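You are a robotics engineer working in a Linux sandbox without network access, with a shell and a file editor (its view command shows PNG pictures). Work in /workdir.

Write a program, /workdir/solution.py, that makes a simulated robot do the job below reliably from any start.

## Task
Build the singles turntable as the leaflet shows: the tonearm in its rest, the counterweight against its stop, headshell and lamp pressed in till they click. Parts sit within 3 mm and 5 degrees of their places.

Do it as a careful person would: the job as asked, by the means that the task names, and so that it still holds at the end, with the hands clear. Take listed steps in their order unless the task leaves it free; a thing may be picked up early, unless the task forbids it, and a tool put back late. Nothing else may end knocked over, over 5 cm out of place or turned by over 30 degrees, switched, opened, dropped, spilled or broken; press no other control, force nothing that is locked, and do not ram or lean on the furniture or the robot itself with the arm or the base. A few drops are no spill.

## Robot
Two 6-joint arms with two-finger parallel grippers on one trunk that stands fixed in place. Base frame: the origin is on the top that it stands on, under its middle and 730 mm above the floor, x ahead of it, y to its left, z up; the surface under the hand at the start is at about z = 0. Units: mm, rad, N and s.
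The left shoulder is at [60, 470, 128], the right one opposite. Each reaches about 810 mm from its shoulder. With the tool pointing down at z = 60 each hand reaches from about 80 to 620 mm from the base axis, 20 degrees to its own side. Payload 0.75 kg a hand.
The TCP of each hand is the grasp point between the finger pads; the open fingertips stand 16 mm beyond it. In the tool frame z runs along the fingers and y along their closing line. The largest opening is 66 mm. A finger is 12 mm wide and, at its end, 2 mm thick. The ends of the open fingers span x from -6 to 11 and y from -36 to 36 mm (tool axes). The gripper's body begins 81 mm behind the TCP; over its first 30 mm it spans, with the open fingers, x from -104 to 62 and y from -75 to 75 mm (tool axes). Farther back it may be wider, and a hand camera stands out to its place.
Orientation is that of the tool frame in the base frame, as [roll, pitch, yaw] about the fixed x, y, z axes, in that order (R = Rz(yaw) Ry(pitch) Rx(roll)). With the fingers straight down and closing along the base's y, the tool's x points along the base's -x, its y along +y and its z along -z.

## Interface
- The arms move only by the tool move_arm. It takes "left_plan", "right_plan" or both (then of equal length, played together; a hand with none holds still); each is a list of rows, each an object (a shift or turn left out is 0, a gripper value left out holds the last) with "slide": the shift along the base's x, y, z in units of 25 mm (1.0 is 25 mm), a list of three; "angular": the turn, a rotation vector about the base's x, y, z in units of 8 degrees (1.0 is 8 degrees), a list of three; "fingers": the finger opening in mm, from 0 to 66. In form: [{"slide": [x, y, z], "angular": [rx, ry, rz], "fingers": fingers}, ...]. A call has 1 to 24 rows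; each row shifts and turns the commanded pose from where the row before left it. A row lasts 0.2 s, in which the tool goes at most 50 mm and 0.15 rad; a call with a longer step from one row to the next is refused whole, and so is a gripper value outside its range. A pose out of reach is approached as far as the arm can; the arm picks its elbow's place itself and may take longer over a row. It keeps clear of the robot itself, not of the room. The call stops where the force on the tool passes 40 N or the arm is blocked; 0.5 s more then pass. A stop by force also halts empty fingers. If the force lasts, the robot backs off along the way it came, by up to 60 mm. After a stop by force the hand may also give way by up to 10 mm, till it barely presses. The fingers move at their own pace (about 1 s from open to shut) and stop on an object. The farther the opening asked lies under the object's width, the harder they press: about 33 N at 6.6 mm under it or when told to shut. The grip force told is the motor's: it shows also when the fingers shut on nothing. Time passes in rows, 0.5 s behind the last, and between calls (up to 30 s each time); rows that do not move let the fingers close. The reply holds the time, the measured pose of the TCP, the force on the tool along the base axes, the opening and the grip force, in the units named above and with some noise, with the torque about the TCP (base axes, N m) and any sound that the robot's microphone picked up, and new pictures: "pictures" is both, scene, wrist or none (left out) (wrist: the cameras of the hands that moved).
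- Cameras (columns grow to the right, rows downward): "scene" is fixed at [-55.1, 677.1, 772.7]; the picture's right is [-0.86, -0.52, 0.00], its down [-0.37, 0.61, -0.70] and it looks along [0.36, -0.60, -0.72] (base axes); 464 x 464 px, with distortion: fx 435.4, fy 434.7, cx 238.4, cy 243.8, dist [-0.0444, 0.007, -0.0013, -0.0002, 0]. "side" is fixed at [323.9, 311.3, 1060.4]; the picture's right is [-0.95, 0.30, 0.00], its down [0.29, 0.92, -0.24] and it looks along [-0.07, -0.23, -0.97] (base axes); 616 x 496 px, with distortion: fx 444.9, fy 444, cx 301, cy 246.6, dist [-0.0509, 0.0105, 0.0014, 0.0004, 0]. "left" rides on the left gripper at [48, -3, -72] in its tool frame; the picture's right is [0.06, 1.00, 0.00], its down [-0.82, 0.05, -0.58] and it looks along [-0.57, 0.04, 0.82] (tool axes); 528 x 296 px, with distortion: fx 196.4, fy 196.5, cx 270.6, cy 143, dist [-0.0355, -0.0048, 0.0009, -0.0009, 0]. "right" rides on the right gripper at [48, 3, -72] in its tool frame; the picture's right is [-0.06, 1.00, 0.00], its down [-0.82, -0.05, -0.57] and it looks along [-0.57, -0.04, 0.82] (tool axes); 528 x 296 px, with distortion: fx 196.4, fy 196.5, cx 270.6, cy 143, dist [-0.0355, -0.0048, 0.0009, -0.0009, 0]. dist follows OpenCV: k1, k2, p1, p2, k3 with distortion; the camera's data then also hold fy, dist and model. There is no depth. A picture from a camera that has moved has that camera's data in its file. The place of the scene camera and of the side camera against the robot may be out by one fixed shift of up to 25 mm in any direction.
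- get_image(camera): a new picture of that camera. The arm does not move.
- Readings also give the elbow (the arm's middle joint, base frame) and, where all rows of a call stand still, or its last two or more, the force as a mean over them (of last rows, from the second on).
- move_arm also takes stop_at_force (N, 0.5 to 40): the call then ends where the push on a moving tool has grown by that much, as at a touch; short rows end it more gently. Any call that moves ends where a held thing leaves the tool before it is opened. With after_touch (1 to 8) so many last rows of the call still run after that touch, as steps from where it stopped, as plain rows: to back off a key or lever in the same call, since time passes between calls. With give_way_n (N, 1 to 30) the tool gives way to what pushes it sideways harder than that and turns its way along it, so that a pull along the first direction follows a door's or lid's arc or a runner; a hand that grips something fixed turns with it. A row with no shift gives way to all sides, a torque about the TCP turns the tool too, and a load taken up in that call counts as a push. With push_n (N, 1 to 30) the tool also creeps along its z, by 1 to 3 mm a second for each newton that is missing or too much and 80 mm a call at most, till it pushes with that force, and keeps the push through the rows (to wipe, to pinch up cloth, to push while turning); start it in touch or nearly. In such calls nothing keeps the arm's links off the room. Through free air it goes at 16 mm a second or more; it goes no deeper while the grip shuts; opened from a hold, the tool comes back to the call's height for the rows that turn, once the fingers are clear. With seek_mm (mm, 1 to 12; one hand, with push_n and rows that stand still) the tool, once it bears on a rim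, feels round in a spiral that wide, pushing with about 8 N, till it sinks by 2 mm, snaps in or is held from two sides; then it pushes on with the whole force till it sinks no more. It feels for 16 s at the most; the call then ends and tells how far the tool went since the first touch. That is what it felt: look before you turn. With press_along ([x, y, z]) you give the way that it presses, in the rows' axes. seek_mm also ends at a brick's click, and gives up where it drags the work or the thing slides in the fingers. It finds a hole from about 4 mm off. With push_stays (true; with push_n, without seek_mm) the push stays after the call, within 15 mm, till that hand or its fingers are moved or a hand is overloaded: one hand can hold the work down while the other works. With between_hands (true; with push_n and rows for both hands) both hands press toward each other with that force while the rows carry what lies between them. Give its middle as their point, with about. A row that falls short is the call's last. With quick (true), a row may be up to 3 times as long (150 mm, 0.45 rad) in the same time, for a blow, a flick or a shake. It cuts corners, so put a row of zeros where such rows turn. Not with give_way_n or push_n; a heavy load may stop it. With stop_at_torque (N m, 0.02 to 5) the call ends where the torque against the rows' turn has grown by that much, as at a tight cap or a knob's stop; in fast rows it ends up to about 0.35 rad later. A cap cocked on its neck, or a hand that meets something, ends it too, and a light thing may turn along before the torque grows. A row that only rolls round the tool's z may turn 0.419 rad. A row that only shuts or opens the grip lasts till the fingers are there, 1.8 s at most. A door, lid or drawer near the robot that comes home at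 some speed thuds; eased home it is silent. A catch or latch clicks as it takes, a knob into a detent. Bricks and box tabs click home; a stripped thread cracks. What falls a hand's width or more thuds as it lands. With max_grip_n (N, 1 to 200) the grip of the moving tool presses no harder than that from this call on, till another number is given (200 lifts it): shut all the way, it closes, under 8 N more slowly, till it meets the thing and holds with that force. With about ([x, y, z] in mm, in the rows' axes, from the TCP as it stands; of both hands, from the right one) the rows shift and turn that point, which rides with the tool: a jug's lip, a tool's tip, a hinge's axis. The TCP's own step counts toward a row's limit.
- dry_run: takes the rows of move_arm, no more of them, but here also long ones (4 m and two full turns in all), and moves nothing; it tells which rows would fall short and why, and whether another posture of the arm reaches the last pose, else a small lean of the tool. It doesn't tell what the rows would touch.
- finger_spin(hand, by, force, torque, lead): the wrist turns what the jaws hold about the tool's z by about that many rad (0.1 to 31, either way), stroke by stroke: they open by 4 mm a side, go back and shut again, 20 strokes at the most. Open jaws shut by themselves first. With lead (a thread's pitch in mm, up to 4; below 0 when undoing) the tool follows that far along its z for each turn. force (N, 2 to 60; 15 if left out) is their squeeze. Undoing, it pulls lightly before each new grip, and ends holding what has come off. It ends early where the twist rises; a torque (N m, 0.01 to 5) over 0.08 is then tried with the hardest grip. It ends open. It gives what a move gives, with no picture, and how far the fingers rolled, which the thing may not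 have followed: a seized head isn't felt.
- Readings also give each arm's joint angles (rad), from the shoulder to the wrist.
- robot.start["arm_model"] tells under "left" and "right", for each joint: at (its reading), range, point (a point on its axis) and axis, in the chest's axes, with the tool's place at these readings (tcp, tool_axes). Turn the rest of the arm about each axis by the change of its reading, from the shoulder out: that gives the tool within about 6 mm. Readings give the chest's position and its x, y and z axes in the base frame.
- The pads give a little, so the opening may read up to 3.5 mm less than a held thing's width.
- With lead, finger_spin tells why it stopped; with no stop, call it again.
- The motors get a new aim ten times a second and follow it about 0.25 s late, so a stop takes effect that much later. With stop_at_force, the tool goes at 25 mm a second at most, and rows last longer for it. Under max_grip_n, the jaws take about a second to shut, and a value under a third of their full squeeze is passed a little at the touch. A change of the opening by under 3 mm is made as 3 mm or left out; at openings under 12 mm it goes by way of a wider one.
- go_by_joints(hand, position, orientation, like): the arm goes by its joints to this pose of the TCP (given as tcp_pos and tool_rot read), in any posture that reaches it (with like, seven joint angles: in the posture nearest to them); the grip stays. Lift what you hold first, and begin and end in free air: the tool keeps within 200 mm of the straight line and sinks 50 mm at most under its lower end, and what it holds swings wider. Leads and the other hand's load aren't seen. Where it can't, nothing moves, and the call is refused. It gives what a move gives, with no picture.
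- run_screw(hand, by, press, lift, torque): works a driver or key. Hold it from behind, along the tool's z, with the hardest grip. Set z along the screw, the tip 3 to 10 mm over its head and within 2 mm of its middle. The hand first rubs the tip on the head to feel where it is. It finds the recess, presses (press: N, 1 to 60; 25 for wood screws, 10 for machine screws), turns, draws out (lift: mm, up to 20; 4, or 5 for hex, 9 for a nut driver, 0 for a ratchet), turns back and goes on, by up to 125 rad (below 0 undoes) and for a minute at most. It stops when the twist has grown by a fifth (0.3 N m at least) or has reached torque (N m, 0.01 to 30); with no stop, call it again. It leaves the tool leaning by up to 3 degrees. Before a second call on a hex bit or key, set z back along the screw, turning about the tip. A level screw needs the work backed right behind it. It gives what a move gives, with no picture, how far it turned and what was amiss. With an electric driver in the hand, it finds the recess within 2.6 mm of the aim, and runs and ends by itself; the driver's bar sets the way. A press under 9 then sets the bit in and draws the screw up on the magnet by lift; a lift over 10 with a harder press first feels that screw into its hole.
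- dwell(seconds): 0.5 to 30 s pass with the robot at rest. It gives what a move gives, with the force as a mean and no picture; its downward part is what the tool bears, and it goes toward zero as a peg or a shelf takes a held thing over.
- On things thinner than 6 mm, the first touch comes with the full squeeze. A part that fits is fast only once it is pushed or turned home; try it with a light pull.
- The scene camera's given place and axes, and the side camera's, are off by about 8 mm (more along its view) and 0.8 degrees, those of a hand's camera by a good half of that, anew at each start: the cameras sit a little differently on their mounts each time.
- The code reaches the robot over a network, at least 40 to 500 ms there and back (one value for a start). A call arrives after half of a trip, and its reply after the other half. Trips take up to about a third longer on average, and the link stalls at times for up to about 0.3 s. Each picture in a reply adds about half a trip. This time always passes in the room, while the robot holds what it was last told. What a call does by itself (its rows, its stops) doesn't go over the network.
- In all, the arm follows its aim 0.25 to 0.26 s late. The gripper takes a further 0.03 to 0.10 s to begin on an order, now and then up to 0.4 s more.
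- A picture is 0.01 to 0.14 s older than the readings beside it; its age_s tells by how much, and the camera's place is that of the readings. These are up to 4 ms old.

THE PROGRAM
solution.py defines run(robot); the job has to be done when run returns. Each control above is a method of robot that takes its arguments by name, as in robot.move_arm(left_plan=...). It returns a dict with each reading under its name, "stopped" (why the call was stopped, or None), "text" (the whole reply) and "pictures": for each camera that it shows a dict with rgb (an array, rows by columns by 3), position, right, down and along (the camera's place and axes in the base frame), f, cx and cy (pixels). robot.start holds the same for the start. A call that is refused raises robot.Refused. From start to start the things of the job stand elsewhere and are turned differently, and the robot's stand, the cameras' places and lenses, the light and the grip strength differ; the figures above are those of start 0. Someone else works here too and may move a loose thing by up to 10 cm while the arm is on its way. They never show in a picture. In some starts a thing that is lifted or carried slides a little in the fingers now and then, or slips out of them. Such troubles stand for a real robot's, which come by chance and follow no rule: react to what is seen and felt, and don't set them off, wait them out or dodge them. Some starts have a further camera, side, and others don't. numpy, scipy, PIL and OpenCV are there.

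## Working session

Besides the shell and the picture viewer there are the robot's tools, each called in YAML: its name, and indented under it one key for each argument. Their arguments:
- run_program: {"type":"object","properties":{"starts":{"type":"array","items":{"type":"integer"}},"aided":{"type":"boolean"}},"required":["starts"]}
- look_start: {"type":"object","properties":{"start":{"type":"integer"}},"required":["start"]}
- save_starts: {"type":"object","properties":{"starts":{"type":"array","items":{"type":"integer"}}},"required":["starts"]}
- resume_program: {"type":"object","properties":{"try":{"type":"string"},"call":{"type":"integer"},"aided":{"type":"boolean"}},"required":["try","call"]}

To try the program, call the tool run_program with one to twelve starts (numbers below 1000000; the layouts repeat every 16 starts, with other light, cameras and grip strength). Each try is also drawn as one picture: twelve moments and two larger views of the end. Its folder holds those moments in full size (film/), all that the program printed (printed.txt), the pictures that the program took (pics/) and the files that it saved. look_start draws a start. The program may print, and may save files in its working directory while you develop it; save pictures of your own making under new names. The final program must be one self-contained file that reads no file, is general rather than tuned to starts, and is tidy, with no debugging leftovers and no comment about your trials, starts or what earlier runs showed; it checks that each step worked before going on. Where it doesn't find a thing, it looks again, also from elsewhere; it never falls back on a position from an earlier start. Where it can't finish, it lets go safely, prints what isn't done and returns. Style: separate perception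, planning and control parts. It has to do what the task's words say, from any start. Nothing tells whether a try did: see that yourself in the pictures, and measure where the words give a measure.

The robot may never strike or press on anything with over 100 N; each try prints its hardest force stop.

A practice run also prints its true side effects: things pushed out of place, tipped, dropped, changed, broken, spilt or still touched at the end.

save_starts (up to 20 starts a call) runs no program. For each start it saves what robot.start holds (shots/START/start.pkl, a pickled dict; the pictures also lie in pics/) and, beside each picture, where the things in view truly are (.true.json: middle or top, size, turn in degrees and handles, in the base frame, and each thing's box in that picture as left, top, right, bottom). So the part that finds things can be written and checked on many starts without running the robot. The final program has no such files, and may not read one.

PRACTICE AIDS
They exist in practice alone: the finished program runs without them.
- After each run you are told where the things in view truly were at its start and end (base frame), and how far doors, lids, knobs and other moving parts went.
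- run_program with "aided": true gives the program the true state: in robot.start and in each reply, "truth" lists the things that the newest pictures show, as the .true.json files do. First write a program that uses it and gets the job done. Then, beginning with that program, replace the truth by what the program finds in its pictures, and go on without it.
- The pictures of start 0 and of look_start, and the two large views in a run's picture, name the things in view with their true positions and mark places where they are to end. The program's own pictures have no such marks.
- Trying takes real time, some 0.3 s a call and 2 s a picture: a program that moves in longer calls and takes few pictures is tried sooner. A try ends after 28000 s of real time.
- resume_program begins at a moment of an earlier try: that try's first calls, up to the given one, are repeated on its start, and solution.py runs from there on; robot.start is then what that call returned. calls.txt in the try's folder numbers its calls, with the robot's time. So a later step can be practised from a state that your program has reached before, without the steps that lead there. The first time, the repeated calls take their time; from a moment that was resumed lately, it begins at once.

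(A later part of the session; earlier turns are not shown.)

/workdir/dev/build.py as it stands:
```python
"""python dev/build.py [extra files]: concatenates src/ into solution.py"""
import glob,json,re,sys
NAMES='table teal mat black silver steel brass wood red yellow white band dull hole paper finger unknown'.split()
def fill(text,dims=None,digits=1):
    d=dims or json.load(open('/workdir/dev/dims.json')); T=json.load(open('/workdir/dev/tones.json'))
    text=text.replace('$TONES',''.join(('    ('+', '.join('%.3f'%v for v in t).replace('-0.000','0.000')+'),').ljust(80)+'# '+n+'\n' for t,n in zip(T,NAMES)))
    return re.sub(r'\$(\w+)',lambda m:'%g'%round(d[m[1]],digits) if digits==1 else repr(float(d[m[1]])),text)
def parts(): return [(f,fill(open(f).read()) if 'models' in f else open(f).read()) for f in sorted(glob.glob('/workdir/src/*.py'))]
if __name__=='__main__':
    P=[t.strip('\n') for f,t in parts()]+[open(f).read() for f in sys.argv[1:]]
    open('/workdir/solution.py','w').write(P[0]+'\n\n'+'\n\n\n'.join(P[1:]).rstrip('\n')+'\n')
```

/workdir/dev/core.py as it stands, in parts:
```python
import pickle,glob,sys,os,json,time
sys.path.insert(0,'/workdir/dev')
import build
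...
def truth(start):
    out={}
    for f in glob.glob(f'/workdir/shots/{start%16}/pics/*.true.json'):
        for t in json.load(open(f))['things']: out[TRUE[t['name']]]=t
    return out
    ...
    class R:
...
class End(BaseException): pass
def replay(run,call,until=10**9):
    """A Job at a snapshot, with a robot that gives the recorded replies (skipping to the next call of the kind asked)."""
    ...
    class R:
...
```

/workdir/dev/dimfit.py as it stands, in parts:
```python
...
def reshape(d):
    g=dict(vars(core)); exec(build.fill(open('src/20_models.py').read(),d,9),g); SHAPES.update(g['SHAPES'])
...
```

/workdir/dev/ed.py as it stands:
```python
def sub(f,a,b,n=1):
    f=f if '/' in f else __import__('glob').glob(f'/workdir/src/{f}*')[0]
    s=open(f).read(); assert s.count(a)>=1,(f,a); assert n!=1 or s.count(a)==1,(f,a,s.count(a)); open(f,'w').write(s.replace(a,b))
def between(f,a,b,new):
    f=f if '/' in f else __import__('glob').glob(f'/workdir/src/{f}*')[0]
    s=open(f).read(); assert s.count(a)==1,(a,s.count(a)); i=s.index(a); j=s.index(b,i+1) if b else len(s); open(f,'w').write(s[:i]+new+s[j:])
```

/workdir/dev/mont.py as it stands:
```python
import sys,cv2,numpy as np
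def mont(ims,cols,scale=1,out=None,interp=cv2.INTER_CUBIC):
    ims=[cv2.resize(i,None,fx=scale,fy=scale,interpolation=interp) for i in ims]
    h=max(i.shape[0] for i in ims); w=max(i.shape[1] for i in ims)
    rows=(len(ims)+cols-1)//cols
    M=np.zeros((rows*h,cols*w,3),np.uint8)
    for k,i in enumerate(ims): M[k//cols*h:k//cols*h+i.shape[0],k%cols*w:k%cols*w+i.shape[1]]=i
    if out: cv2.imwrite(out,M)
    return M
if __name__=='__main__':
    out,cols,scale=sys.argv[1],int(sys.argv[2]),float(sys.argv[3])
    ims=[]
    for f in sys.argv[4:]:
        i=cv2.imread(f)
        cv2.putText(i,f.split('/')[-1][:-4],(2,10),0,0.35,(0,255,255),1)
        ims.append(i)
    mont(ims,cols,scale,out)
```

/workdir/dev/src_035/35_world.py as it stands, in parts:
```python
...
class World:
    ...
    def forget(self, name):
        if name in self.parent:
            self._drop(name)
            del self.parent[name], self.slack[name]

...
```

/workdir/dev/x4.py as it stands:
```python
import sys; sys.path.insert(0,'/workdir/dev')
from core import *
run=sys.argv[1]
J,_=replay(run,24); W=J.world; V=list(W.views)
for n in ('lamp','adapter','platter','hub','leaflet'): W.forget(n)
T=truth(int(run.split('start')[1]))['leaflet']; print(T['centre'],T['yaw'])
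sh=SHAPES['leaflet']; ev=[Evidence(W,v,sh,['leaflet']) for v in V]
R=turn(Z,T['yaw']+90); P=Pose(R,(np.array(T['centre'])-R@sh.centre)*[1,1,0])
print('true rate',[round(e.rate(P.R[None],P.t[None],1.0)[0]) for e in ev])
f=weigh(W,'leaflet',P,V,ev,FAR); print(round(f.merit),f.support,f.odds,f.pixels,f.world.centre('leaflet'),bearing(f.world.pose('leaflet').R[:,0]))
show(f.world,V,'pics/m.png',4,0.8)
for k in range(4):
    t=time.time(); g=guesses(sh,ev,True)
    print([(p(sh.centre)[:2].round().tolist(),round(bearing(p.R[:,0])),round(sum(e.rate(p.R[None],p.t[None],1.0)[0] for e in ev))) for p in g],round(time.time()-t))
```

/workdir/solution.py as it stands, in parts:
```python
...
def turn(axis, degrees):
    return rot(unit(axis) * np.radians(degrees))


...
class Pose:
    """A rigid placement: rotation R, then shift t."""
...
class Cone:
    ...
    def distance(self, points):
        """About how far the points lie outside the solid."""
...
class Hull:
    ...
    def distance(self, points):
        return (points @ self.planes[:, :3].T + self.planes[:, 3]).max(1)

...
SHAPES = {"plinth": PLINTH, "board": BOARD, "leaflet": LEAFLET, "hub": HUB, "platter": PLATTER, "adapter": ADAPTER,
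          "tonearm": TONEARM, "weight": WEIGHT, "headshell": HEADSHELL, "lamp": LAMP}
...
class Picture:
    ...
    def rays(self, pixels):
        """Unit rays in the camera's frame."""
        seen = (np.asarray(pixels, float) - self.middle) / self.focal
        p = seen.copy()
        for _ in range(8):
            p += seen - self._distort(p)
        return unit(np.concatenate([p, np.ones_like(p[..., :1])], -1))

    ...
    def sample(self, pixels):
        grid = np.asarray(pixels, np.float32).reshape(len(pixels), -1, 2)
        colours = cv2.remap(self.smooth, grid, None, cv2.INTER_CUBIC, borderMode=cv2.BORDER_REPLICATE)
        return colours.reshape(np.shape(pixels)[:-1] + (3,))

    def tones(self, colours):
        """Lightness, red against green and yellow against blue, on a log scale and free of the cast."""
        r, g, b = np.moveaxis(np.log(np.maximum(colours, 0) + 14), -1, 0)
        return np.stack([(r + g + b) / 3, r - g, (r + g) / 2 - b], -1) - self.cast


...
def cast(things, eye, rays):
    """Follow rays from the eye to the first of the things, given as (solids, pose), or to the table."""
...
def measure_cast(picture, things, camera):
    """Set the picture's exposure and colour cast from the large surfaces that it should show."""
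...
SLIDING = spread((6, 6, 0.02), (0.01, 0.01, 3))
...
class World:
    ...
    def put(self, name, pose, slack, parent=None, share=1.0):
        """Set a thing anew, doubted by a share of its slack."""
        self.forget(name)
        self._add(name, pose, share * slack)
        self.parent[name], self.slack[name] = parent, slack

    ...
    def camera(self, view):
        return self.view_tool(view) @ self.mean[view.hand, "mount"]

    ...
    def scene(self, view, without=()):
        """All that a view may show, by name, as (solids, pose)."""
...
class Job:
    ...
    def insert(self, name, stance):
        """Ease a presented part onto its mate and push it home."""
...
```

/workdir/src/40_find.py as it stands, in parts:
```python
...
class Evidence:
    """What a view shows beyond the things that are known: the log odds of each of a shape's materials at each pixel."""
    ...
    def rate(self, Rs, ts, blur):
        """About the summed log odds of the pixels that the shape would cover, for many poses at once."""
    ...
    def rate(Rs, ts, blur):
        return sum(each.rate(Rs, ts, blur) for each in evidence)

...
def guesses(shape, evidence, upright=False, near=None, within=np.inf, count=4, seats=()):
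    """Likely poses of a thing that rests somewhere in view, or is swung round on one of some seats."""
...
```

```bash
cd /workdir && export OMP_NUM_THREADS=1 OPENBLAS_NUM_THREADS=1 && sed -n 1,110p src/30_camera.py; grep -n -i "PAPER" solution.py | head; cat >> dev/x4.py <<'E'
ims=[]
for i in (2,3,6,7):
    e=ev[i]; o=e.odds[PAPER]; ims.append(V[i].picture.smooth[:,:,::-1].astype(np.uint8)); ims.append(cv2.applyColorMap(np.clip(o*40+128,0,255).astype(np.uint8),cv2.COLORMAP_JET))
    print(V[i].picture.cast)
mont(ims,2,1,'pics/m.png')
E
python dev/x4.py 037_start216 | tail -4
```

```text
# ======================================================================================
# Perception
# ======================================================================================

class Picture:
    """One camera picture with its lens; pixels are (column, row)."""

    def __init__(self, data):
        self.smooth = cv2.GaussianBlur(np.asarray(data["rgb"], np.float32), (0, 0), 0.6)
        self.size = np.array(self.smooth.shape[1::-1])
        self.focal = np.array([data["f"], data.get("fy", data["f"])], float)
        self.middle = np.array([data["cx"], data["cy"]], float)
        self.distortion = np.array(data.get("dist", np.zeros(5)), float)
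        self.told = Pose(Rotation.from_matrix(np.c_[data["right"], data["down"], data["along"]]).as_matrix(),
                         data["position"])
        self.cast = np.zeros(3)

    def _distort(self, p):
        k1, k2, p1, p2, k3 = self.distortion
        x, y = p[..., 0], p[..., 1]
        r2 = np.minimum(x * x + y * y, 3.2)
        gain = 1 + r2 * (k1 + r2 * (k2 + r2 * k3))
        return np.stack([x * gain + 2 * p1 * x * y + p2 * (r2 + 2 * x * x),
                         y * gain + p1 * (r2 + 2 * y * y) + 2 * p2 * x * y], -1)

    def project(self, points):
        """Pixels of points in the camera's frame."""
        return self._distort(points[..., :2] / np.maximum(points[..., 2:], 1.0)) * self.focal + self.middle

    def rays(self, pixels):
        """Unit rays in the camera's frame."""
        seen = (np.asarray(pixels, float) - self.middle) / self.focal
        p = seen.copy()
        for _ in range(8):
            p += seen - self._distort(p)
        return unit(np.concatenate([p, np.ones_like(p[..., :1])], -1))

    def holds(self, pixels, margin=0):
        return np.all((pixels >= margin) & (pixels <= self.size - 1 - margin), -1)

    def sample(self, pixels):
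        grid = np.asarray(pixels, np.float32).reshape(len(pixels), -1, 2)
        colours = cv2.remap(self.smooth, grid, None, cv2.INTER_CUBIC, borderMode=cv2.BORDER_REPLICATE)
        return colours.reshape(np.shape(pixels)[:-1] + (3,))

    def tones(self, colours):
        """Lightness, red against green and yellow against blue, on a log scale and free of the cast."""
        r, g, b = np.moveaxis(np.log(np.maximum(colours, 0) + 14), -1, 0)
        return np.stack([(r + g + b) / 3, r - g, (r + g) / 2 - b], -1) - self.cast


@dataclass
class Hits:
    distance: np.ndarray
    owner: np.ndarray       # the index of the thing that a ray meets, -1 for the table
    material: np.ndarray
    normal: np.ndarray


def cast(things, eye, rays):
    """Follow rays from the eye to the first of the things, given as (solids, pose), or to the table."""
    hits = Hits(np.where(rays[:, 2] < -0.02, -eye[2] / np.minimum(rays[:, 2], -0.02), 1e4), np.full(len(rays), -1),
                np.full(len(rays), TABLE), np.tile(Z, (len(rays), 1)))
    for index, (solids, pose) in enumerate(things):
        origin, local = pose.inv(eye), rays @ pose.R
        for solid in solids:
            offset = solid.centre - origin
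            clear = offset @ offset - solid.reach ** 2
            near = np.flatnonzero(local @ offset > np.sqrt(clear)) if clear > 0 else np.arange(len(rays))
            if len(near):
                distance, normal = solid.hit(origin, local[near])
                first = distance < hits.distance[near]
                near = near[first]
                hits.distance[near], hits.owner[near], hits.material[near] = distance[first], index, solid.material
                hits.normal[near] = normal[first] @ pose.R.T
    return hits


def likeness(tones, material):
    """The log likelihood of tones under a material (or an array of them), 0 at its best."""
    miss = np.einsum("...ij,...j->...i", TONE_WHITENING[material], tones - TONE_MEAN[material])
    return -4 * np.log1p((miss ** 2).sum(-1) / 5)


def measure_cast(picture, things, camera):
    """Set the picture's exposure and colour cast from the large surfaces that it should show."""
    pixels = np.mgrid[4:picture.size[0]:9, 4:picture.size[1]:9].reshape(2, -1).T
    hits = cast(things, camera.t, picture.rays(pixels) @ camera.R.T)
    plain = np.isin(hits.material, (TABLE, TEAL, MAT, WOOD)) & (hits.distance < 3 * camera.t[2] + 150)
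    if plain.sum() > 30:
        picture.cast = np.zeros(3)
        miss = picture.tones(picture.sample(pixels[plain])) - TONE_MEAN[hits.material[plain]]
        estimate = np.zeros(3)
        for _ in range(7):
            weights = np.exp(-0.5 * (((miss - estimate) / (0.3, 0.08, 0.08)) ** 2).sum(1)) + 1e-9
            estimate = weights @ miss / weights.sum()
        picture.cast = np.clip(estimate, (-0.9, -0.25, -0.3), (0.9, 0.25, 0.3))


class Edges:
    """The visible edge points of some things, each with the edges in the picture that may belong to it."""

    CANDIDATES = 4

    def __init__(self, picture, things, camera, wanted, search, spacing=3.5):
        self.picture = picture
        self._collect(things, camera, wanted, spacing)
        if len(self.owner):
            self._keep_visible(things, camera)
        if len(self.owner):
400:(TABLE, TEAL, MAT, BLACK, SILVER, STEEL, BRASS, WOOD, RED, YELLOW, WHITE, BAND, DULL, HOLE, PAPER, FINGER,
421:    (5.155, -0.055, -0.023, 0.283, 0.050, 0.069, 0.023, 0.038, 0.021),          # paper
477:    Hull([(x + back, y, z) for x, z in ((-91.7, 0), (50.7, 265)) for y in (-209.8, 209.8) for back in (0, 2)], PAPER, 0.3),
478:    *(Hull([(x, y + side, z) for x, z in ((-98.8, 0), (97.1, 0), (6.3, 184.3)) for side in (-1, 1)], PAPER, 0.3)
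1119:        murky = (cv2.dilate(material, near) != cv2.erode(material, near)) | (material >= PAPER)
[0.21 0.02 0.12]
[0.19 0.02 0.12]
[0.38 0.03 0.11]
[0.46 0.04 0.12]
```

View /workdir/pics/m.png

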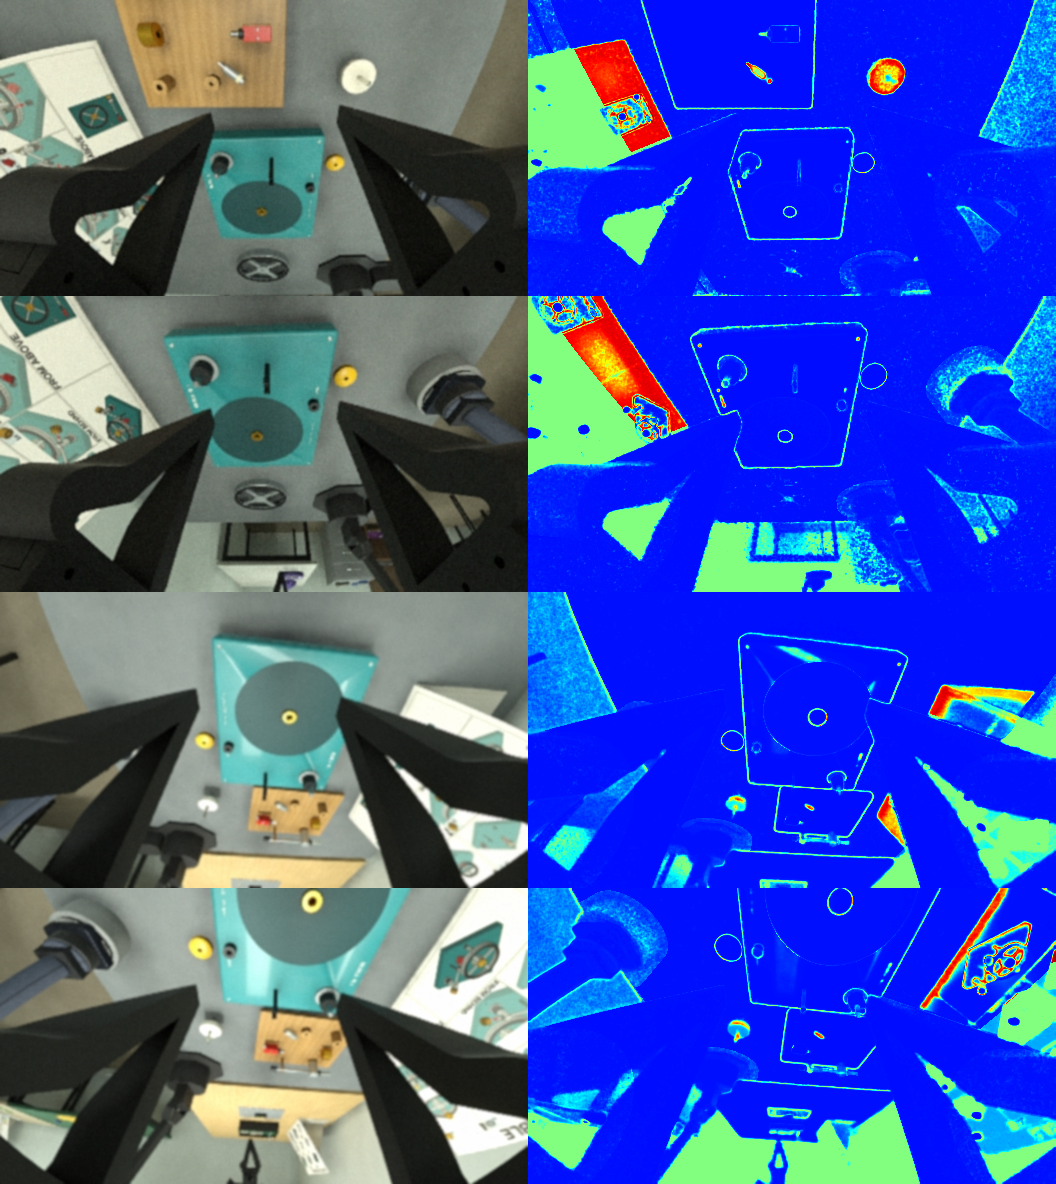

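```bash
cd /workdir && export OMP_NUM_THREADS=1 OPENBLAS_NUM_THREADS=1 && sed -n 398,440p solution.py; cat > dev/x5.py <<'E'
# lightness of table and paper in survey views, over many runs
import sys; sys.path.insert(0,'/workdir/dev')
from core import *
for run in sorted(glob.glob('runs/03[57]_*'))[::2]:
    run=run[5:]; J,_=replay(run,24); W=J.world; V=list(W.views)
    if 'leaflet' not in W.parent:
        T=truth(int(run.split('start')[1]))['leaflet']; R=turn(Z,T['yaw']+90); W.put('leaflet',Pose(R,(np.array(T['centre'])-R@SHAPES['leaflet'].centre)*[1,1,0]),SLIDING)
    tab,pap=[],[]
    for v in V:
        C=W.camera(v); th=list(W.scene(v).values()); measure_cast(v.picture,th,C)
        px=np.mgrid[4:528:6,4:296:6].reshape(2,-1).T; rays=v.picture.rays(px)@C.R.T; h=cast(th,C.t,rays); p=C.t+rays*h.distance[:,None]
        t=v.picture.tones(v.picture.sample(px))
        tab.append(t[(h.material==TABLE)&np.all((p[:,:2]>[-55,-525])&(p[:,:2]<[680,550]),1)]); pap.append(t[h.material==PAPER])
    tab,pap=np.vstack(tab),np.vstack(pap)
    print(run[-3:],'table',np.percentile(tab[:,0],[1,10,50,90,97,99]),'paper',np.percentile(pap[:,0],[5,25,50,75,95]))
E
python dev/x5.py
```

```text
# ======================================================================================

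(TABLE, TEAL, MAT, BLACK, SILVER, STEEL, BRASS, WOOD, RED, YELLOW, WHITE, BAND, DULL, HOLE, PAPER, FINGER,
 UNKNOWN) = range(17)
NONDESCRIPT = (DULL, UNKNOWN)

# For each material: its mean lightness, red against green and yellow against blue, then the lower triangle
# of the Cholesky factor of their covariance.
TONES = np.array([
    (4.705, -0.082, -0.085, 0.166, 0.001, 0.017, 0.000, 0.004, 0.017),          # table
    (4.560, -0.687, -0.397, 0.386, 0.072, 0.116, 0.031, 0.061, 0.018),          # teal
    (4.374, -0.373, -0.246, 0.152, 0.035, 0.059, 0.018, 0.029, 0.018),          # mat
    (3.847, -0.122, -0.097, 0.320, 0.058, 0.104, 0.025, 0.058, 0.027),          # black
    (4.808, -0.080, -0.074, 0.396, 0.007, 0.044, 0.000, 0.040, 0.032),          # silver
    (4.769, -0.069, -0.013, 0.327, 0.022, 0.064, 0.005, 0.072, 0.043),          # steel
    (4.366, 0.209, 1.011, 0.393, -0.096, 0.079, -0.274, 0.139, 0.166),          # brass
    (4.774, 0.168, 0.391, 0.190, -0.005, 0.023, -0.018, 0.042, 0.043),          # wood
    (4.534, 0.775, 0.451, 0.433, -0.145, 0.151, -0.166, 0.072, 0.052),          # red
    (4.682, 0.168, 1.236, 0.237, -0.014, 0.021, -0.100, 0.105, 0.185),          # yellow
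    (5.175, -0.023, 0.028, 0.237, 0.001, 0.019, -0.012, 0.008, 0.022),          # white
    (5.166, -0.007, 0.121, 0.217, -0.001, 0.023, -0.027, 0.005, 0.036),         # band
    (4.400, -0.085, -0.080, 0.380, 0.007, 0.035, 0.000, 0.020, 0.028),          # dull
    (3.410, 0.243, 0.639, 0.324, -0.037, 0.104, -0.015, 0.229, 0.165),          # hole
    (5.155, -0.055, -0.023, 0.283, 0.050, 0.069, 0.023, 0.038, 0.021),          # paper
    (3.535, -0.062, -0.029, 0.262, -0.008, 0.044, -0.009, 0.036, 0.036),        # finger
    (4.736, 0.000, 0.000, 1.000, 0.000, 0.500, 0.000, 0.000, 0.500),            # unknown
])
TONE_MEAN = TONES[:, :3]
TONE_WHITENING = np.linalg.inv([[[a, 0, 0], [b, c, 0], [d, e, f]] for a, b, c, d, e, f in TONES[:, 3:]])
TONE_PEAK = np.log(np.linalg.det(TONE_WHITENING))

ORIGIN = np.zeros(3)
DECK = 45.8
BEARING = np.array([5.3, 40.4, DECK])
SOCKET = np.array([-96.8, -34.6, DECK])
PIVOT = np.array([70.7, -104.8, DECK])
REST = np.array([-21.6, -104.8, DECK])
TUBE = np.array([0, 0, 29.4])


def hole(axis, through, radius):
    """The dark mouth of a hole in a face that looks along the axis."""
    return rod(axis, through, 0, 0.1, radius, HOLE)
184 table [4.13 4.56 4.72 4.8  4.84 4.88] paper [4.25 4.86 5.16 5.28 5.3 ]
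186 table [4.13 4.51 4.69 4.79 4.84 4.86] paper [4.29 4.79 5.08 5.21 5.33]
188 table [4.08 4.52 4.73 4.81 4.85 4.88] paper [4.26 4.78 5.05 5.21 5.28]
190 table [4.16 4.55 4.72 4.79 4.83 4.86] paper [4.3  4.87 5.17 5.29 5.34]
192 table [4.14 4.53 4.73 4.8  4.83 4.85] paper [4.32 4.81 5.07 5.25 5.32]
194 table [4.14 4.54 4.7  4.79 4.82 4.84] paper [4.29 4.83 5.1  5.28 5.35]
200 table [4.16 4.56 4.71 4.81 4.86 4.95] paper [4.23 4.82 5.09 5.21 5.3 ]
211 table [4.16 4.55 4.72 4.78 4.82 4.87] paper [4.31 4.91 5.2  5.32 5.34]
216 table [4.15 4.56 4.72 4.8  4.83 4.89] paper [4.25 4.77 5.08 5.21 5.28]
222 table [4.13 4.56 4.72 4.8  4.83 4.84] paper [4.24 4.83 5.12 5.22 5.3 ]
227 table [4.14 4.55 4.72 4.79 4.82 4.84] paper [4.28 4.88 5.18 5.26 5.35]
236 table [4.12 4.54 4.72 4.79 4.82 4.84] paper [4.28 4.81 5.08 5.21 5.31]
```

```bash
cd /workdir && export OMP_NUM_THREADS=1 OPENBLAS_NUM_THREADS=1 && grep -n "tones(" src/*.py && cat > dev/x6.py <<'E'
# rating of the true leaflet and hub against the best guesses, in recorded surveys
import sys; sys.path.insert(0,'/workdir/dev')
from core import *
for run in sys.argv[1:]:
    J,_=replay(run,24); W=J.world; V=list(W.views)
    for n in ('lamp','adapter','platter','hub','leaflet'): W.forget(n)
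    T=truth(int(run.split('start')[1]))['leaflet']
    sh=SHAPES['leaflet']; ev=[Evidence(W,v,sh,['leaflet']) for v in V]
    R=turn(Z,T['yaw']+90); P=Pose(R,(np.array(T['centre'])-R@sh.centre)*[1,1,0])
    out=[]
    for k in range(3):
        g=guesses(sh,ev,True); out.append([int(np.linalg.norm(p.t-P.t)) for p in g])
    print(run[-3:],'true',[round(e.rate(P.R[None],P.t[None],1.0)[0]/100) for e in ev],out,flush=True)
E
R1="037_start216 037_start200 033_start168 037_start213"; R2="035_start195 037_start208 037_start238 034_start179"
python dev/x6.py $R1 > /tmp/a.txt & python dev/x6.py $R2 > /tmp/b.txt; wait; cat /tmp/a.txt /tmp/b.txt
python - <<'E'
import sys; sys.path.insert(0,'dev')
from ed import *
between('30','    def tones(self, colours):','@dataclass','''    def tones(self, colours):
        """Lightness, red against green and yellow against blue, on a log scale and free of the cast.

        Burnt-out white has lost its tint, so none is taken off there.
        """
        r, g, b = np.moveaxis(np.log(np.maximum(colours, 0) + 14), -1, 0)
        tinted = np.clip((255 - colours.min(-1)) / 30, 0, 1)
        light, red, yellow = self.cast
        return np.stack([(r + g + b) / 3 - light, r - g - tinted * red, (r + g) / 2 - b - tinted * yellow], -1)


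''')
E
python dev/x6.py $R1 > /tmp/a.txt & python dev/x6.py $R2 > /tmp/b.txt; wait; cat /tmp/a.txt /tmp/b.txt
```

```text
src/30_camera.py:46:    def tones(self, colours):
src/30_camera.py:92:        miss = picture.tones(picture.sample(pixels[plain])) - TONE_MEAN[hits.material[plain]]
src/30_camera.py:175:        tones = self.picture.tones(colours)
src/40_find.py:37:        tones, near = self.picture.tones(self.picture.smooth), np.ones((5, 5), np.uint8)
216 true [0, 42, 151, 129, 0, 0, -46, -254] [[175, 119, 188, 151], [122, 144, 179, 147], [170, 146, 122, 142]]
200 true [0, 43, 143, 137, 0, 0, -70, -293] [[161, 148, 128, 175], [162, 148, 152, 186], [159, 189, 171, 116]]
168 true [45, 5, 120, 155, 0, 0, 34, -196] [[140, 169, 101, 109], [136, 151, 109, 118], [152, 110, 102, 149]]
213 true [0, 0, -19, 64, 81, 75, -64, -137] [[44, 109, 27, 73], [154, 124, 129, 73], [154, 48, 87, 111]]
195 true [0, 0, 68, 161, 39, -2, -33, -89] [[111, 79, 97, 297], [147, 33, 161, 174], [188, 7, 295, 165]]
208 true [0, 0, 8, 98, 52, 68, -31, -78] [[39, 21, 23, 113], [3, 39, 18, 57], [38, 30, 21, 56]]
238 true [0, 0, 17, 104, 42, 111, -137, -27] [[45, 16, 9, 179], [15, 9, 17, 188], [16, 15, 183, 5]]
179 true [0, 0, 59, 179, 0, 75, 32, -45] [[34, 10, 12, 2], [33, 8, 32, 48], [31, 9, 5, 32]]
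216 true [0, 42, 151, 129, 0, 0, 97, 158] [[15, 26, 17, 38], [8, 20, 35, 11], [8, 25, 22, 13]]
200 true [0, 43, 143, 137, 0, 0, 119, 174] [[2, 21, 12, 34], [1, 22, 11, 37], [0, 21, 17, 37]]
168 true [43, 5, 121, 155, 0, 0, 80, 201] [[12, 26, 24, 14], [12, 11, 39, 15], [7, 15, 35, 41]]
213 true [0, 0, -20, 179, 81, 93, 27, 25] [[36, 35, 7, 28], [35, 35, 7, 28], [37, 35, 7, 49]]
195 true [0, 0, 65, 161, 42, 96, 90, 201] [[30, 38, 6, 17], [30, 14, 18, 11], [31, 4, 18, 26]]
208 true [0, 0, 8, 98, 52, 68, -31, -78] [[2, 39, 23, 12], [7, 30, 35, 112], [2, 30, 37, 57]]
238 true [0, 0, 17, 104, 42, 111, 84, 43] [[14, 14, 9, 24], [16, 13, 31, 0], [15, 13, 9, 45]]
179 true [0, 0, 59, 179, 0, 75, 34, 84] [[33, 15, 10, 32], [33, 12, 13, 33], [33, 14, 8, 30]]
```

```bash
cd /workdir; ls; ls runs | tail -15; wc -l src/*.py; cat dev/cfg.json; cat dev/build.py
```

```text
dev
pics
runs
shots
solution.py
src
start0
tab.py
036_start1021
036_start1022
036_start1023
037_start200
037_start208
037_start211
037_start213
037_start216
037_start220
037_start222
037_start224
037_start227
037_start229
037_start236
037_start238
    19 src/00_head.py
   306 src/10_geometry.py
    68 src/15_linkage.py
   168 src/20_models.py
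   207 src/30_camera.py
   291 src/35_world.py
   353 src/40_find.py
   555 src/50_plan.py
   254 src/60_control.py
   512 src/70_job.py
  2733 total
{}
"""python dev/build.py [extra files]: concatenates src/ into solution.py"""
import glob,json,re,sys
NAMES='table teal mat black silver steel brass wood red yellow white band dull hole paper finger unknown'.split()
def fill(text,dims=None,digits=1):
    d=dims or json.load(open('/workdir/dev/dims.json')); T=json.load(open('/workdir/dev/tones.json'))
    text=text.replace('$TONES',''.join(('    ('+', '.join('%.3f'%v for v in t).replace('-0.000','0.000')+'),').ljust(80)+'# '+n+'\n' for t,n in zip(T,NAMES)))
    return re.sub(r'\$(\w+)',lambda m:'%g'%round(d[m[1]],digits) if digits==1 else repr(float(d[m[1]])),text)
def parts(): return [(f,fill(open(f).read()) if 'models' in f else open(f).read()) for f in sorted(glob.glob('/workdir/src/*.py'))]
if __name__=='__main__':
    P=[t.strip('\n') for f,t in parts()]+[open(f).read() for f in sys.argv[1:]]
    open('/workdir/solution.py','w').write(P[0]+'\n\n'+'\n\n\n'.join(P[1:]).rstrip('\n')+'\n')
```

```bash
cd /workdir; cp -r src dev/src_038; python dev/build.py && python dev/lint.py; wc solution.py; cp solution.py dev/solution_038.py; sed -n 1,330p solution.py
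```

```text
unused local eye in outline
unused local points in distance
unused local y in genexpr
unused local tool in finger_parts
unused local opening in finger_parts
unused local shadow in _search
unused local parent in children
unused local without in standing
unused local without in scene
unused local otherwise in __init__
unused local most in __init__
unused local blur in rate
unused local shown in judge
unused local world in berths
unused local rounds in sight
unused local without in observe
unused local mate in seats
unused local without in clearance
unused local pose in taking
unused local takers in parking
unused local lift in parking
unused local spot in genexpr
unused local others in _free
unused local without in viewpoints
unused local seats in seating_grips
unused local probes in handover
unused local pose in _meeting
unused local leeway in choose_grip
unused local loose in choose_grip
unused local seats in choose_grip
unused local chest in __init__
unused local hand in _rows
unused local start in _rows
unused local end in _rows
unused local hand in _line
unused local target in look_at
unused local distance in look_at
unused local eyes in look_at
unused local pose in grasp
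longest line 128
  2762  16276 136729 solution.py
"""Assemble the singles turntable with two arms and their hand cameras.

The file has five parts: geometry, the models of the things, perception, planning and control,
followed by the job itself. Lengths are in mm, forces in N, angles in rad unless a name says otherwise.
"""
import copy
import heapq
import itertools
from contextlib import suppress
from dataclasses import dataclass
from functools import cached_property

import cv2
import numpy as np
from scipy.linalg import block_diag
from scipy.spatial import ConvexHull
from scipy.spatial.transform import Rotation
from scipy.stats import qmc

# ======================================================================================
# Geometry
# ======================================================================================

X, Y, Z = np.eye(3)


def unit(v):
    v = np.asarray(v, float)
    return v / np.maximum(np.linalg.norm(v, axis=-1, keepdims=True), 1e-12)


def skew(v):
    return np.array([[0, -v[2], v[1]], [v[2], 0, -v[0]], [-v[1], v[0], 0]], float)


def rot(vector):
    """The rotation matrix of a rotation vector."""
    return cv2.Rodrigues(np.asarray(vector, float))[0]


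def rotvec(matrix):
    return Rotation.from_matrix(matrix).as_rotvec()


def turn(axis, degrees):
    return rot(unit(axis) * np.radians(degrees))


def degrees_between(a, b):
    return float(np.degrees(np.arccos(np.clip(unit(a) @ unit(b), -1, 1))))


def swing(a, b):
    """The least rotation that takes direction a to direction b."""
    a, b = unit(a), unit(b)
    axis = np.cross(a, b)
    if np.linalg.norm(axis) < 1e-9:
        axis = np.cross(a, X if abs(a[0]) < 0.9 else Y)
    return turn(axis, degrees_between(a, b))


def bearing(v):
    """The compass direction of a vector, in degrees from x toward y."""
    return float(np.degrees(np.arctan2(v[1], v[0])))


def scatter(count, dimensions):
    """Evenly scattered points in the unit cube."""
    return qmc.Halton(dimensions, scramble=False).random(count + 1)[1:]


def directions(count):
    """Unit vectors spread evenly over the sphere."""
    z = 1 - (2 * np.arange(count) + 1) / count
    angles = np.arange(count) * np.pi * (3 - np.sqrt(5))
    return np.c_[np.sqrt(1 - z * z) * np.cos(angles), np.sqrt(1 - z * z) * np.sin(angles), z]


class Pose:
    """A rigid placement: rotation R, then shift t."""

    def __init__(self, R=None, t=(0, 0, 0)):
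        self.R = np.eye(3) if R is None else np.asarray(R, float)
        self.t = np.array(t, float)

    def __matmul__(self, other):
        return Pose(self.R @ other.R, self.R @ other.t + self.t)

    def __call__(self, points):
        return np.asarray(points, float) @ self.R.T + self.t

    @property
    def inv(self):
        return Pose(self.R.T, -self.R.T @ self.t)

    def moved(self, shift):
        return Pose(self.R, self.t + shift)

    def nudged(self, step):
        """Shifted by step[:3] and turned by step[3:] about its own origin, both in the outer axes."""
        return Pose(rot(step[3:]) @ self.R, self.t + step[:3])

    def step_to(self, other):
        return np.r_[other.t - self.t, rotvec(other.R @ self.R.T)]

    def apart(self, other, lever=30):
        """How far two poses differ, in mm, with the turn between them taken at so long a lever."""
        return float(np.linalg.norm(self.step_to(other) * np.repeat([1, lever], 3)))

    def toward(self, other, share):
        return self.nudged(self.step_to(other) * share)


class Cone:
    """A frustum from point a (radius ra) to point b (radius rb), solid or with a bore."""

    def __init__(self, a, b, ra, rb, material, trust=1.0, bore=0.0):
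        self.a = np.array(a, float)
        self.length = float(np.linalg.norm(np.subtract(b, a)))
        self.axes = swing(Z, np.subtract(b, a))
        self.ra, self.rb, self.bore, self.material, self.trust = ra, rb, bore, material, trust
        self.slope = (rb - ra) / self.length
        self.centre = (self.a + b) / 2
        self.reach = float(np.hypot(self.length / 2, max(ra, rb)))

    def placed(self, pose):
        return Cone(pose(self.a), pose(2 * self.centre - self.a), self.ra, self.rb, self.material, self.trust, self.bore)

    def at(self, keys):
        """Surface points for rows of (angle, share of the length, whether in the bore)."""
        radius = np.where(keys[:, 2] > 0, self.bore, self.ra + (self.rb - self.ra) * keys[:, 1])
        local = np.c_[radius * np.cos(keys[:, 0]), radius * np.sin(keys[:, 0]), self.length * keys[:, 1]]
        return local @ self.axes.T + self.a

    def outline(self, eye, spacing):
        """Keys and tangents of points along the rims and the two silhouette lines."""
        eye = (eye - self.a) @ self.axes
        keys, tangents = [], []
        for end, inner, radius in ((0, 0, self.ra), (1, 0, self.rb), (0, 1, self.bore), (1, 1, self.bore)):
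            if radius > 0 and (end or self.length > 0.3):
                angles = np.linspace(0, 2 * np.pi, max(8, int(2 * np.pi * radius / spacing)), endpoint=False)
                keys.append(np.c_[angles, np.tile([end, inner], (len(angles), 1))])
                tangents.append(np.c_[-np.sin(angles), np.cos(angles), 0 * angles])
        cosine = (self.ra + self.slope * eye[2]) / max(np.hypot(eye[0], eye[1]), 1e-6)
        if abs(cosine) < 1 and self.length > 2:
            count = max(1, int(self.length / spacing))
            shares = (np.arange(count) + 0.5) / count
            for sign in (-1, 1):
                angle = np.arctan2(eye[1], eye[0]) + sign * np.arccos(cosine)
                keys.append(np.c_[np.full(count, angle), shares, 0 * shares])
                tangents.append(np.tile([self.slope * np.cos(angle), self.slope * np.sin(angle), 1], (count, 1)))
        return np.vstack(keys), unit(np.vstack(tangents)) @ self.axes.T

    def hit(self, eye, rays):
        """The distance along each ray to the solid (inf for a miss) and the normal there."""
        o, d = (eye - self.a) @ self.axes, rays @ self.axes
        upper = o[2] > self.length / 2
        with np.errstate(all="ignore"):
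            side = self._wall(o, d, self.ra, self.slope, -1)
            inner = self._wall(o, d, self.bore, 0, 1) if self.bore else np.inf
            cap = (self.length * upper - o[2]) / d[:, 2]
            radius = np.hypot(o[0] + cap * d[:, 0], o[1] + cap * d[:, 1])
            cap = np.where((radius >= self.bore) & (radius <= (self.rb if upper else self.ra)) & (cap > 0), cap, np.inf)
        distance = np.minimum(np.minimum(side, inner), cap)
        p = o + d * np.where(np.isfinite(distance), distance, 0)[:, None]
        normal = unit(np.c_[p[:, :2], -self.slope * np.hypot(p[:, 0], p[:, 1])])
        normal[inner < side] *= -1
        normal[cap == distance] = Z if upper else -Z
        return distance, normal @ self.axes.T

    def _wall(self, o, d, radius, slope, sign):
        r = radius + slope * o[2]
        a = d[:, 0] ** 2 + d[:, 1] ** 2 - (slope * d[:, 2]) ** 2
        b = o[0] * d[:, 0] + o[1] * d[:, 1] - r * slope * d[:, 2]
        distance = (sign * np.sqrt(b * b - a * (o[0] ** 2 + o[1] ** 2 - r * r)) - b) / a
        height = o[2] + distance * d[:, 2]
        return np.where((height >= 0) & (height <= self.length) & (distance > 0), distance, np.inf)

    def distance(self, points):
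        """About how far the points lie outside the solid."""
        p = (points - self.a) @ self.axes
        along = np.abs(p[:, 2] - self.length / 2) - self.length / 2
        radius = np.hypot(p[:, 0], p[:, 1])
        across = radius - (self.ra + self.slope * np.clip(p[:, 2], 0, self.length))
        if self.bore:
            across = np.maximum(across, self.bore - radius)
        return np.hypot(np.maximum(along, 0), np.maximum(across, 0)) + np.minimum(np.maximum(along, across), 0)

    def lowest(self, up):
        """The least value of point . up over the solid."""
        along = up @ self.axes[:, 2]
        across = np.sqrt(max(0.0, 1 - along ** 2))
        return self.a @ up + min(-self.ra * across, self.length * along - self.rb * across)


class Hull:
    """A convex solid given by its corners."""

    def __init__(self, corners, material, trust=1.0):
        self.corners, self.material, self.trust = np.array(corners, float), material, trust
        hull = ConvexHull(self.corners)
        self.planes = np.unique(np.round(hull.equations, 6), axis=0)
        self.edges = sorted({tuple(sorted(np.delete(face, k)))
                             for face, plane, others in zip(hull.simplices, hull.equations, hull.neighbors)
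                             for k in range(3) if plane[:3] @ hull.equations[others[k], :3] < 0.97})
        self.centre = self.corners.mean(0)
        self.reach = float(np.linalg.norm(self.corners - self.centre, axis=1).max())

    def placed(self, pose):
        return Hull(pose(self.corners), self.material, self.trust)

    def at(self, keys):
        """Edge points for rows of (corner, corner, share of the way)."""
        a, b = self.corners[keys[:, 0].astype(int)], self.corners[keys[:, 1].astype(int)]
        return a + (b - a) * keys[:, 2:]

    def outline(self, eye, spacing):
        keys, tangents = [], []
        for i, j in self.edges:
            edge = self.corners[j] - self.corners[i]
            count = max(1, int(np.linalg.norm(edge) / spacing))
            keys.append(np.c_[np.full(count, i), np.full(count, j), (np.arange(count) + 0.5) / count])
            tangents.append(np.tile(unit(edge), (count, 1)))
        return np.vstack(keys), np.vstack(tangents)

    def hit(self, eye, rays):
        slant = rays @ self.planes[:, :3].T
        slant[slant == 0] = 1e-12
        crossing = -(self.planes[:, :3] @ eye + self.planes[:, 3]) / slant
        entries = np.where(slant < 0, crossing, -np.inf)
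        enter, leave = entries.max(1), np.where(slant > 0, crossing, np.inf).min(1)
        return np.where((enter <= leave) & (enter > 0), enter, np.inf), self.planes[entries.argmax(1), :3]

    def distance(self, points):
        return (points @ self.planes[:, :3].T + self.planes[:, 3]).max(1)

    def lowest(self, up):
        return float((self.corners @ up).min())


def rod(axis, through, start, end, radius, material, trust=1.0, end_radius=None, bore=0.0):
    """A cylinder (or frustum) along an axis through a point."""
    through = np.asarray(through, float)
    return Cone(through + axis * start, through + axis * end, radius,
                radius if end_radius is None else end_radius, material, trust, bore)


def box(xs, ys, zs, material, trust=1.0):
    return Hull(list(itertools.product(xs, ys, zs)), material, trust)


class Shape:
    """A rigid thing made of solids. A round one is the same at every turn about its z axis."""

    SIDES = directions(80)

    def __init__(self, solids, is_round=False):
        self.solids, self.is_round = solids, is_round
        self.low = np.array([self.lowest(axis) for axis in np.eye(3)])
        self.high = -np.array([self.lowest(-axis) for axis in np.eye(3)])
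        self.centre = (self.low + self.high) / 2
        self.reach = max(-self.lowest(-side) - side @ self.centre for side in self.SIDES)

    def lowest(self, up):
        return min(solid.lowest(up) for solid in self.solids)

    def distance(self, points):
        return np.min([solid.distance(points) for solid in self.solids], 0)

    @cached_property
    def surface(self):
        """Rows of point, normal, material and area, spread over the outside."""
        rows = []
        for solid in self.solids:
            spacing = np.clip(solid.reach / 6, 2.2, 11)
            skin = spacing / 5
            low = np.array([solid.lowest(axis) for axis in np.eye(3)]) - skin
            size = np.array([-solid.lowest(-axis) for axis in np.eye(3)]) + skin - low
            points = low + size * scatter(int(size.prod() / (skin * spacing ** 2)), 3)
            distance = solid.distance(points)
            points, distance = (v[(distance > 0) & (distance < skin)] for v in (points, distance))
            normals = unit(np.stack([solid.distance(points + 0.01 * axis) - distance for axis in np.eye(3)], 1))
            points = points - normals * distance[:, None]
            outside = self.distance(points + 0.04 * normals) > 0.02
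            rows.append(np.c_[points, normals, np.tile([solid.material, spacing ** 2], (len(points), 1))][outside])
        return np.vstack(rows)

    @cached_property
    def points(self):
        """Points on the faces and edges, to test for collisions."""
        edges = [solid.at(solid.outline(solid.centre, np.clip(solid.reach / 6, 3, 8))[0]) for solid in self.solids]
        return np.vstack(edges + [self.surface[::3, :3]])

    @cached_property
    def spots(self):
        """Some surface rows of equal area, and from which of the SIDES each can be seen."""
        surface = self.surface[~np.isin(self.surface[:, 6], NONDESCRIPT)]
        area = np.cumsum(surface[:, 7])
        count = int(np.clip(6 * self.reach, 160, 420))
        spots = surface[np.searchsorted(area, (np.arange(count) + 0.5) / count * area[-1])]
        spots[:, 7] = area[-1] / count
        seen = []
        for side in self.SIDES:
            eye = self.centre + 3000 * side
            sight = spots[:, :3] + 0.3 * spots[:, 3:6] - eye
            depth = np.min([solid.hit(eye, unit(sight))[0] for solid in self.solids], 0)
            seen.append((depth > np.linalg.norm(sight, axis=1) - 1) | (spots[:, 3:6] @ side < 0.05))
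        return spots, np.array(seen)


def gap_between(first, second, enough=30.0):
    """About the least distance between two (shape, pose) pairs, if that is under enough."""
    least = enough
    apart = np.linalg.norm(first[1](first[0].centre) - second[1](second[0].centre))
    if apart < first[0].reach + second[0].reach + enough:
        for (shape, pose), (other, other_pose) in ((first, second), (second, first)):
            points = (pose.inv @ other_pose)(other.points)
            points = points[np.all((points > shape.low - least) & (points < shape.high + least), 1)]
            if len(points):
                least = min(least, shape.distance(points).min())
    return float(least)


def height_over_table(shape, pose):
    return pose.t[2] + shape.lowest(pose.R[2])


class Linkage:
    """The nominal kinematics of one arm. Its six angles follow the right arm's signs on both sides."""
```

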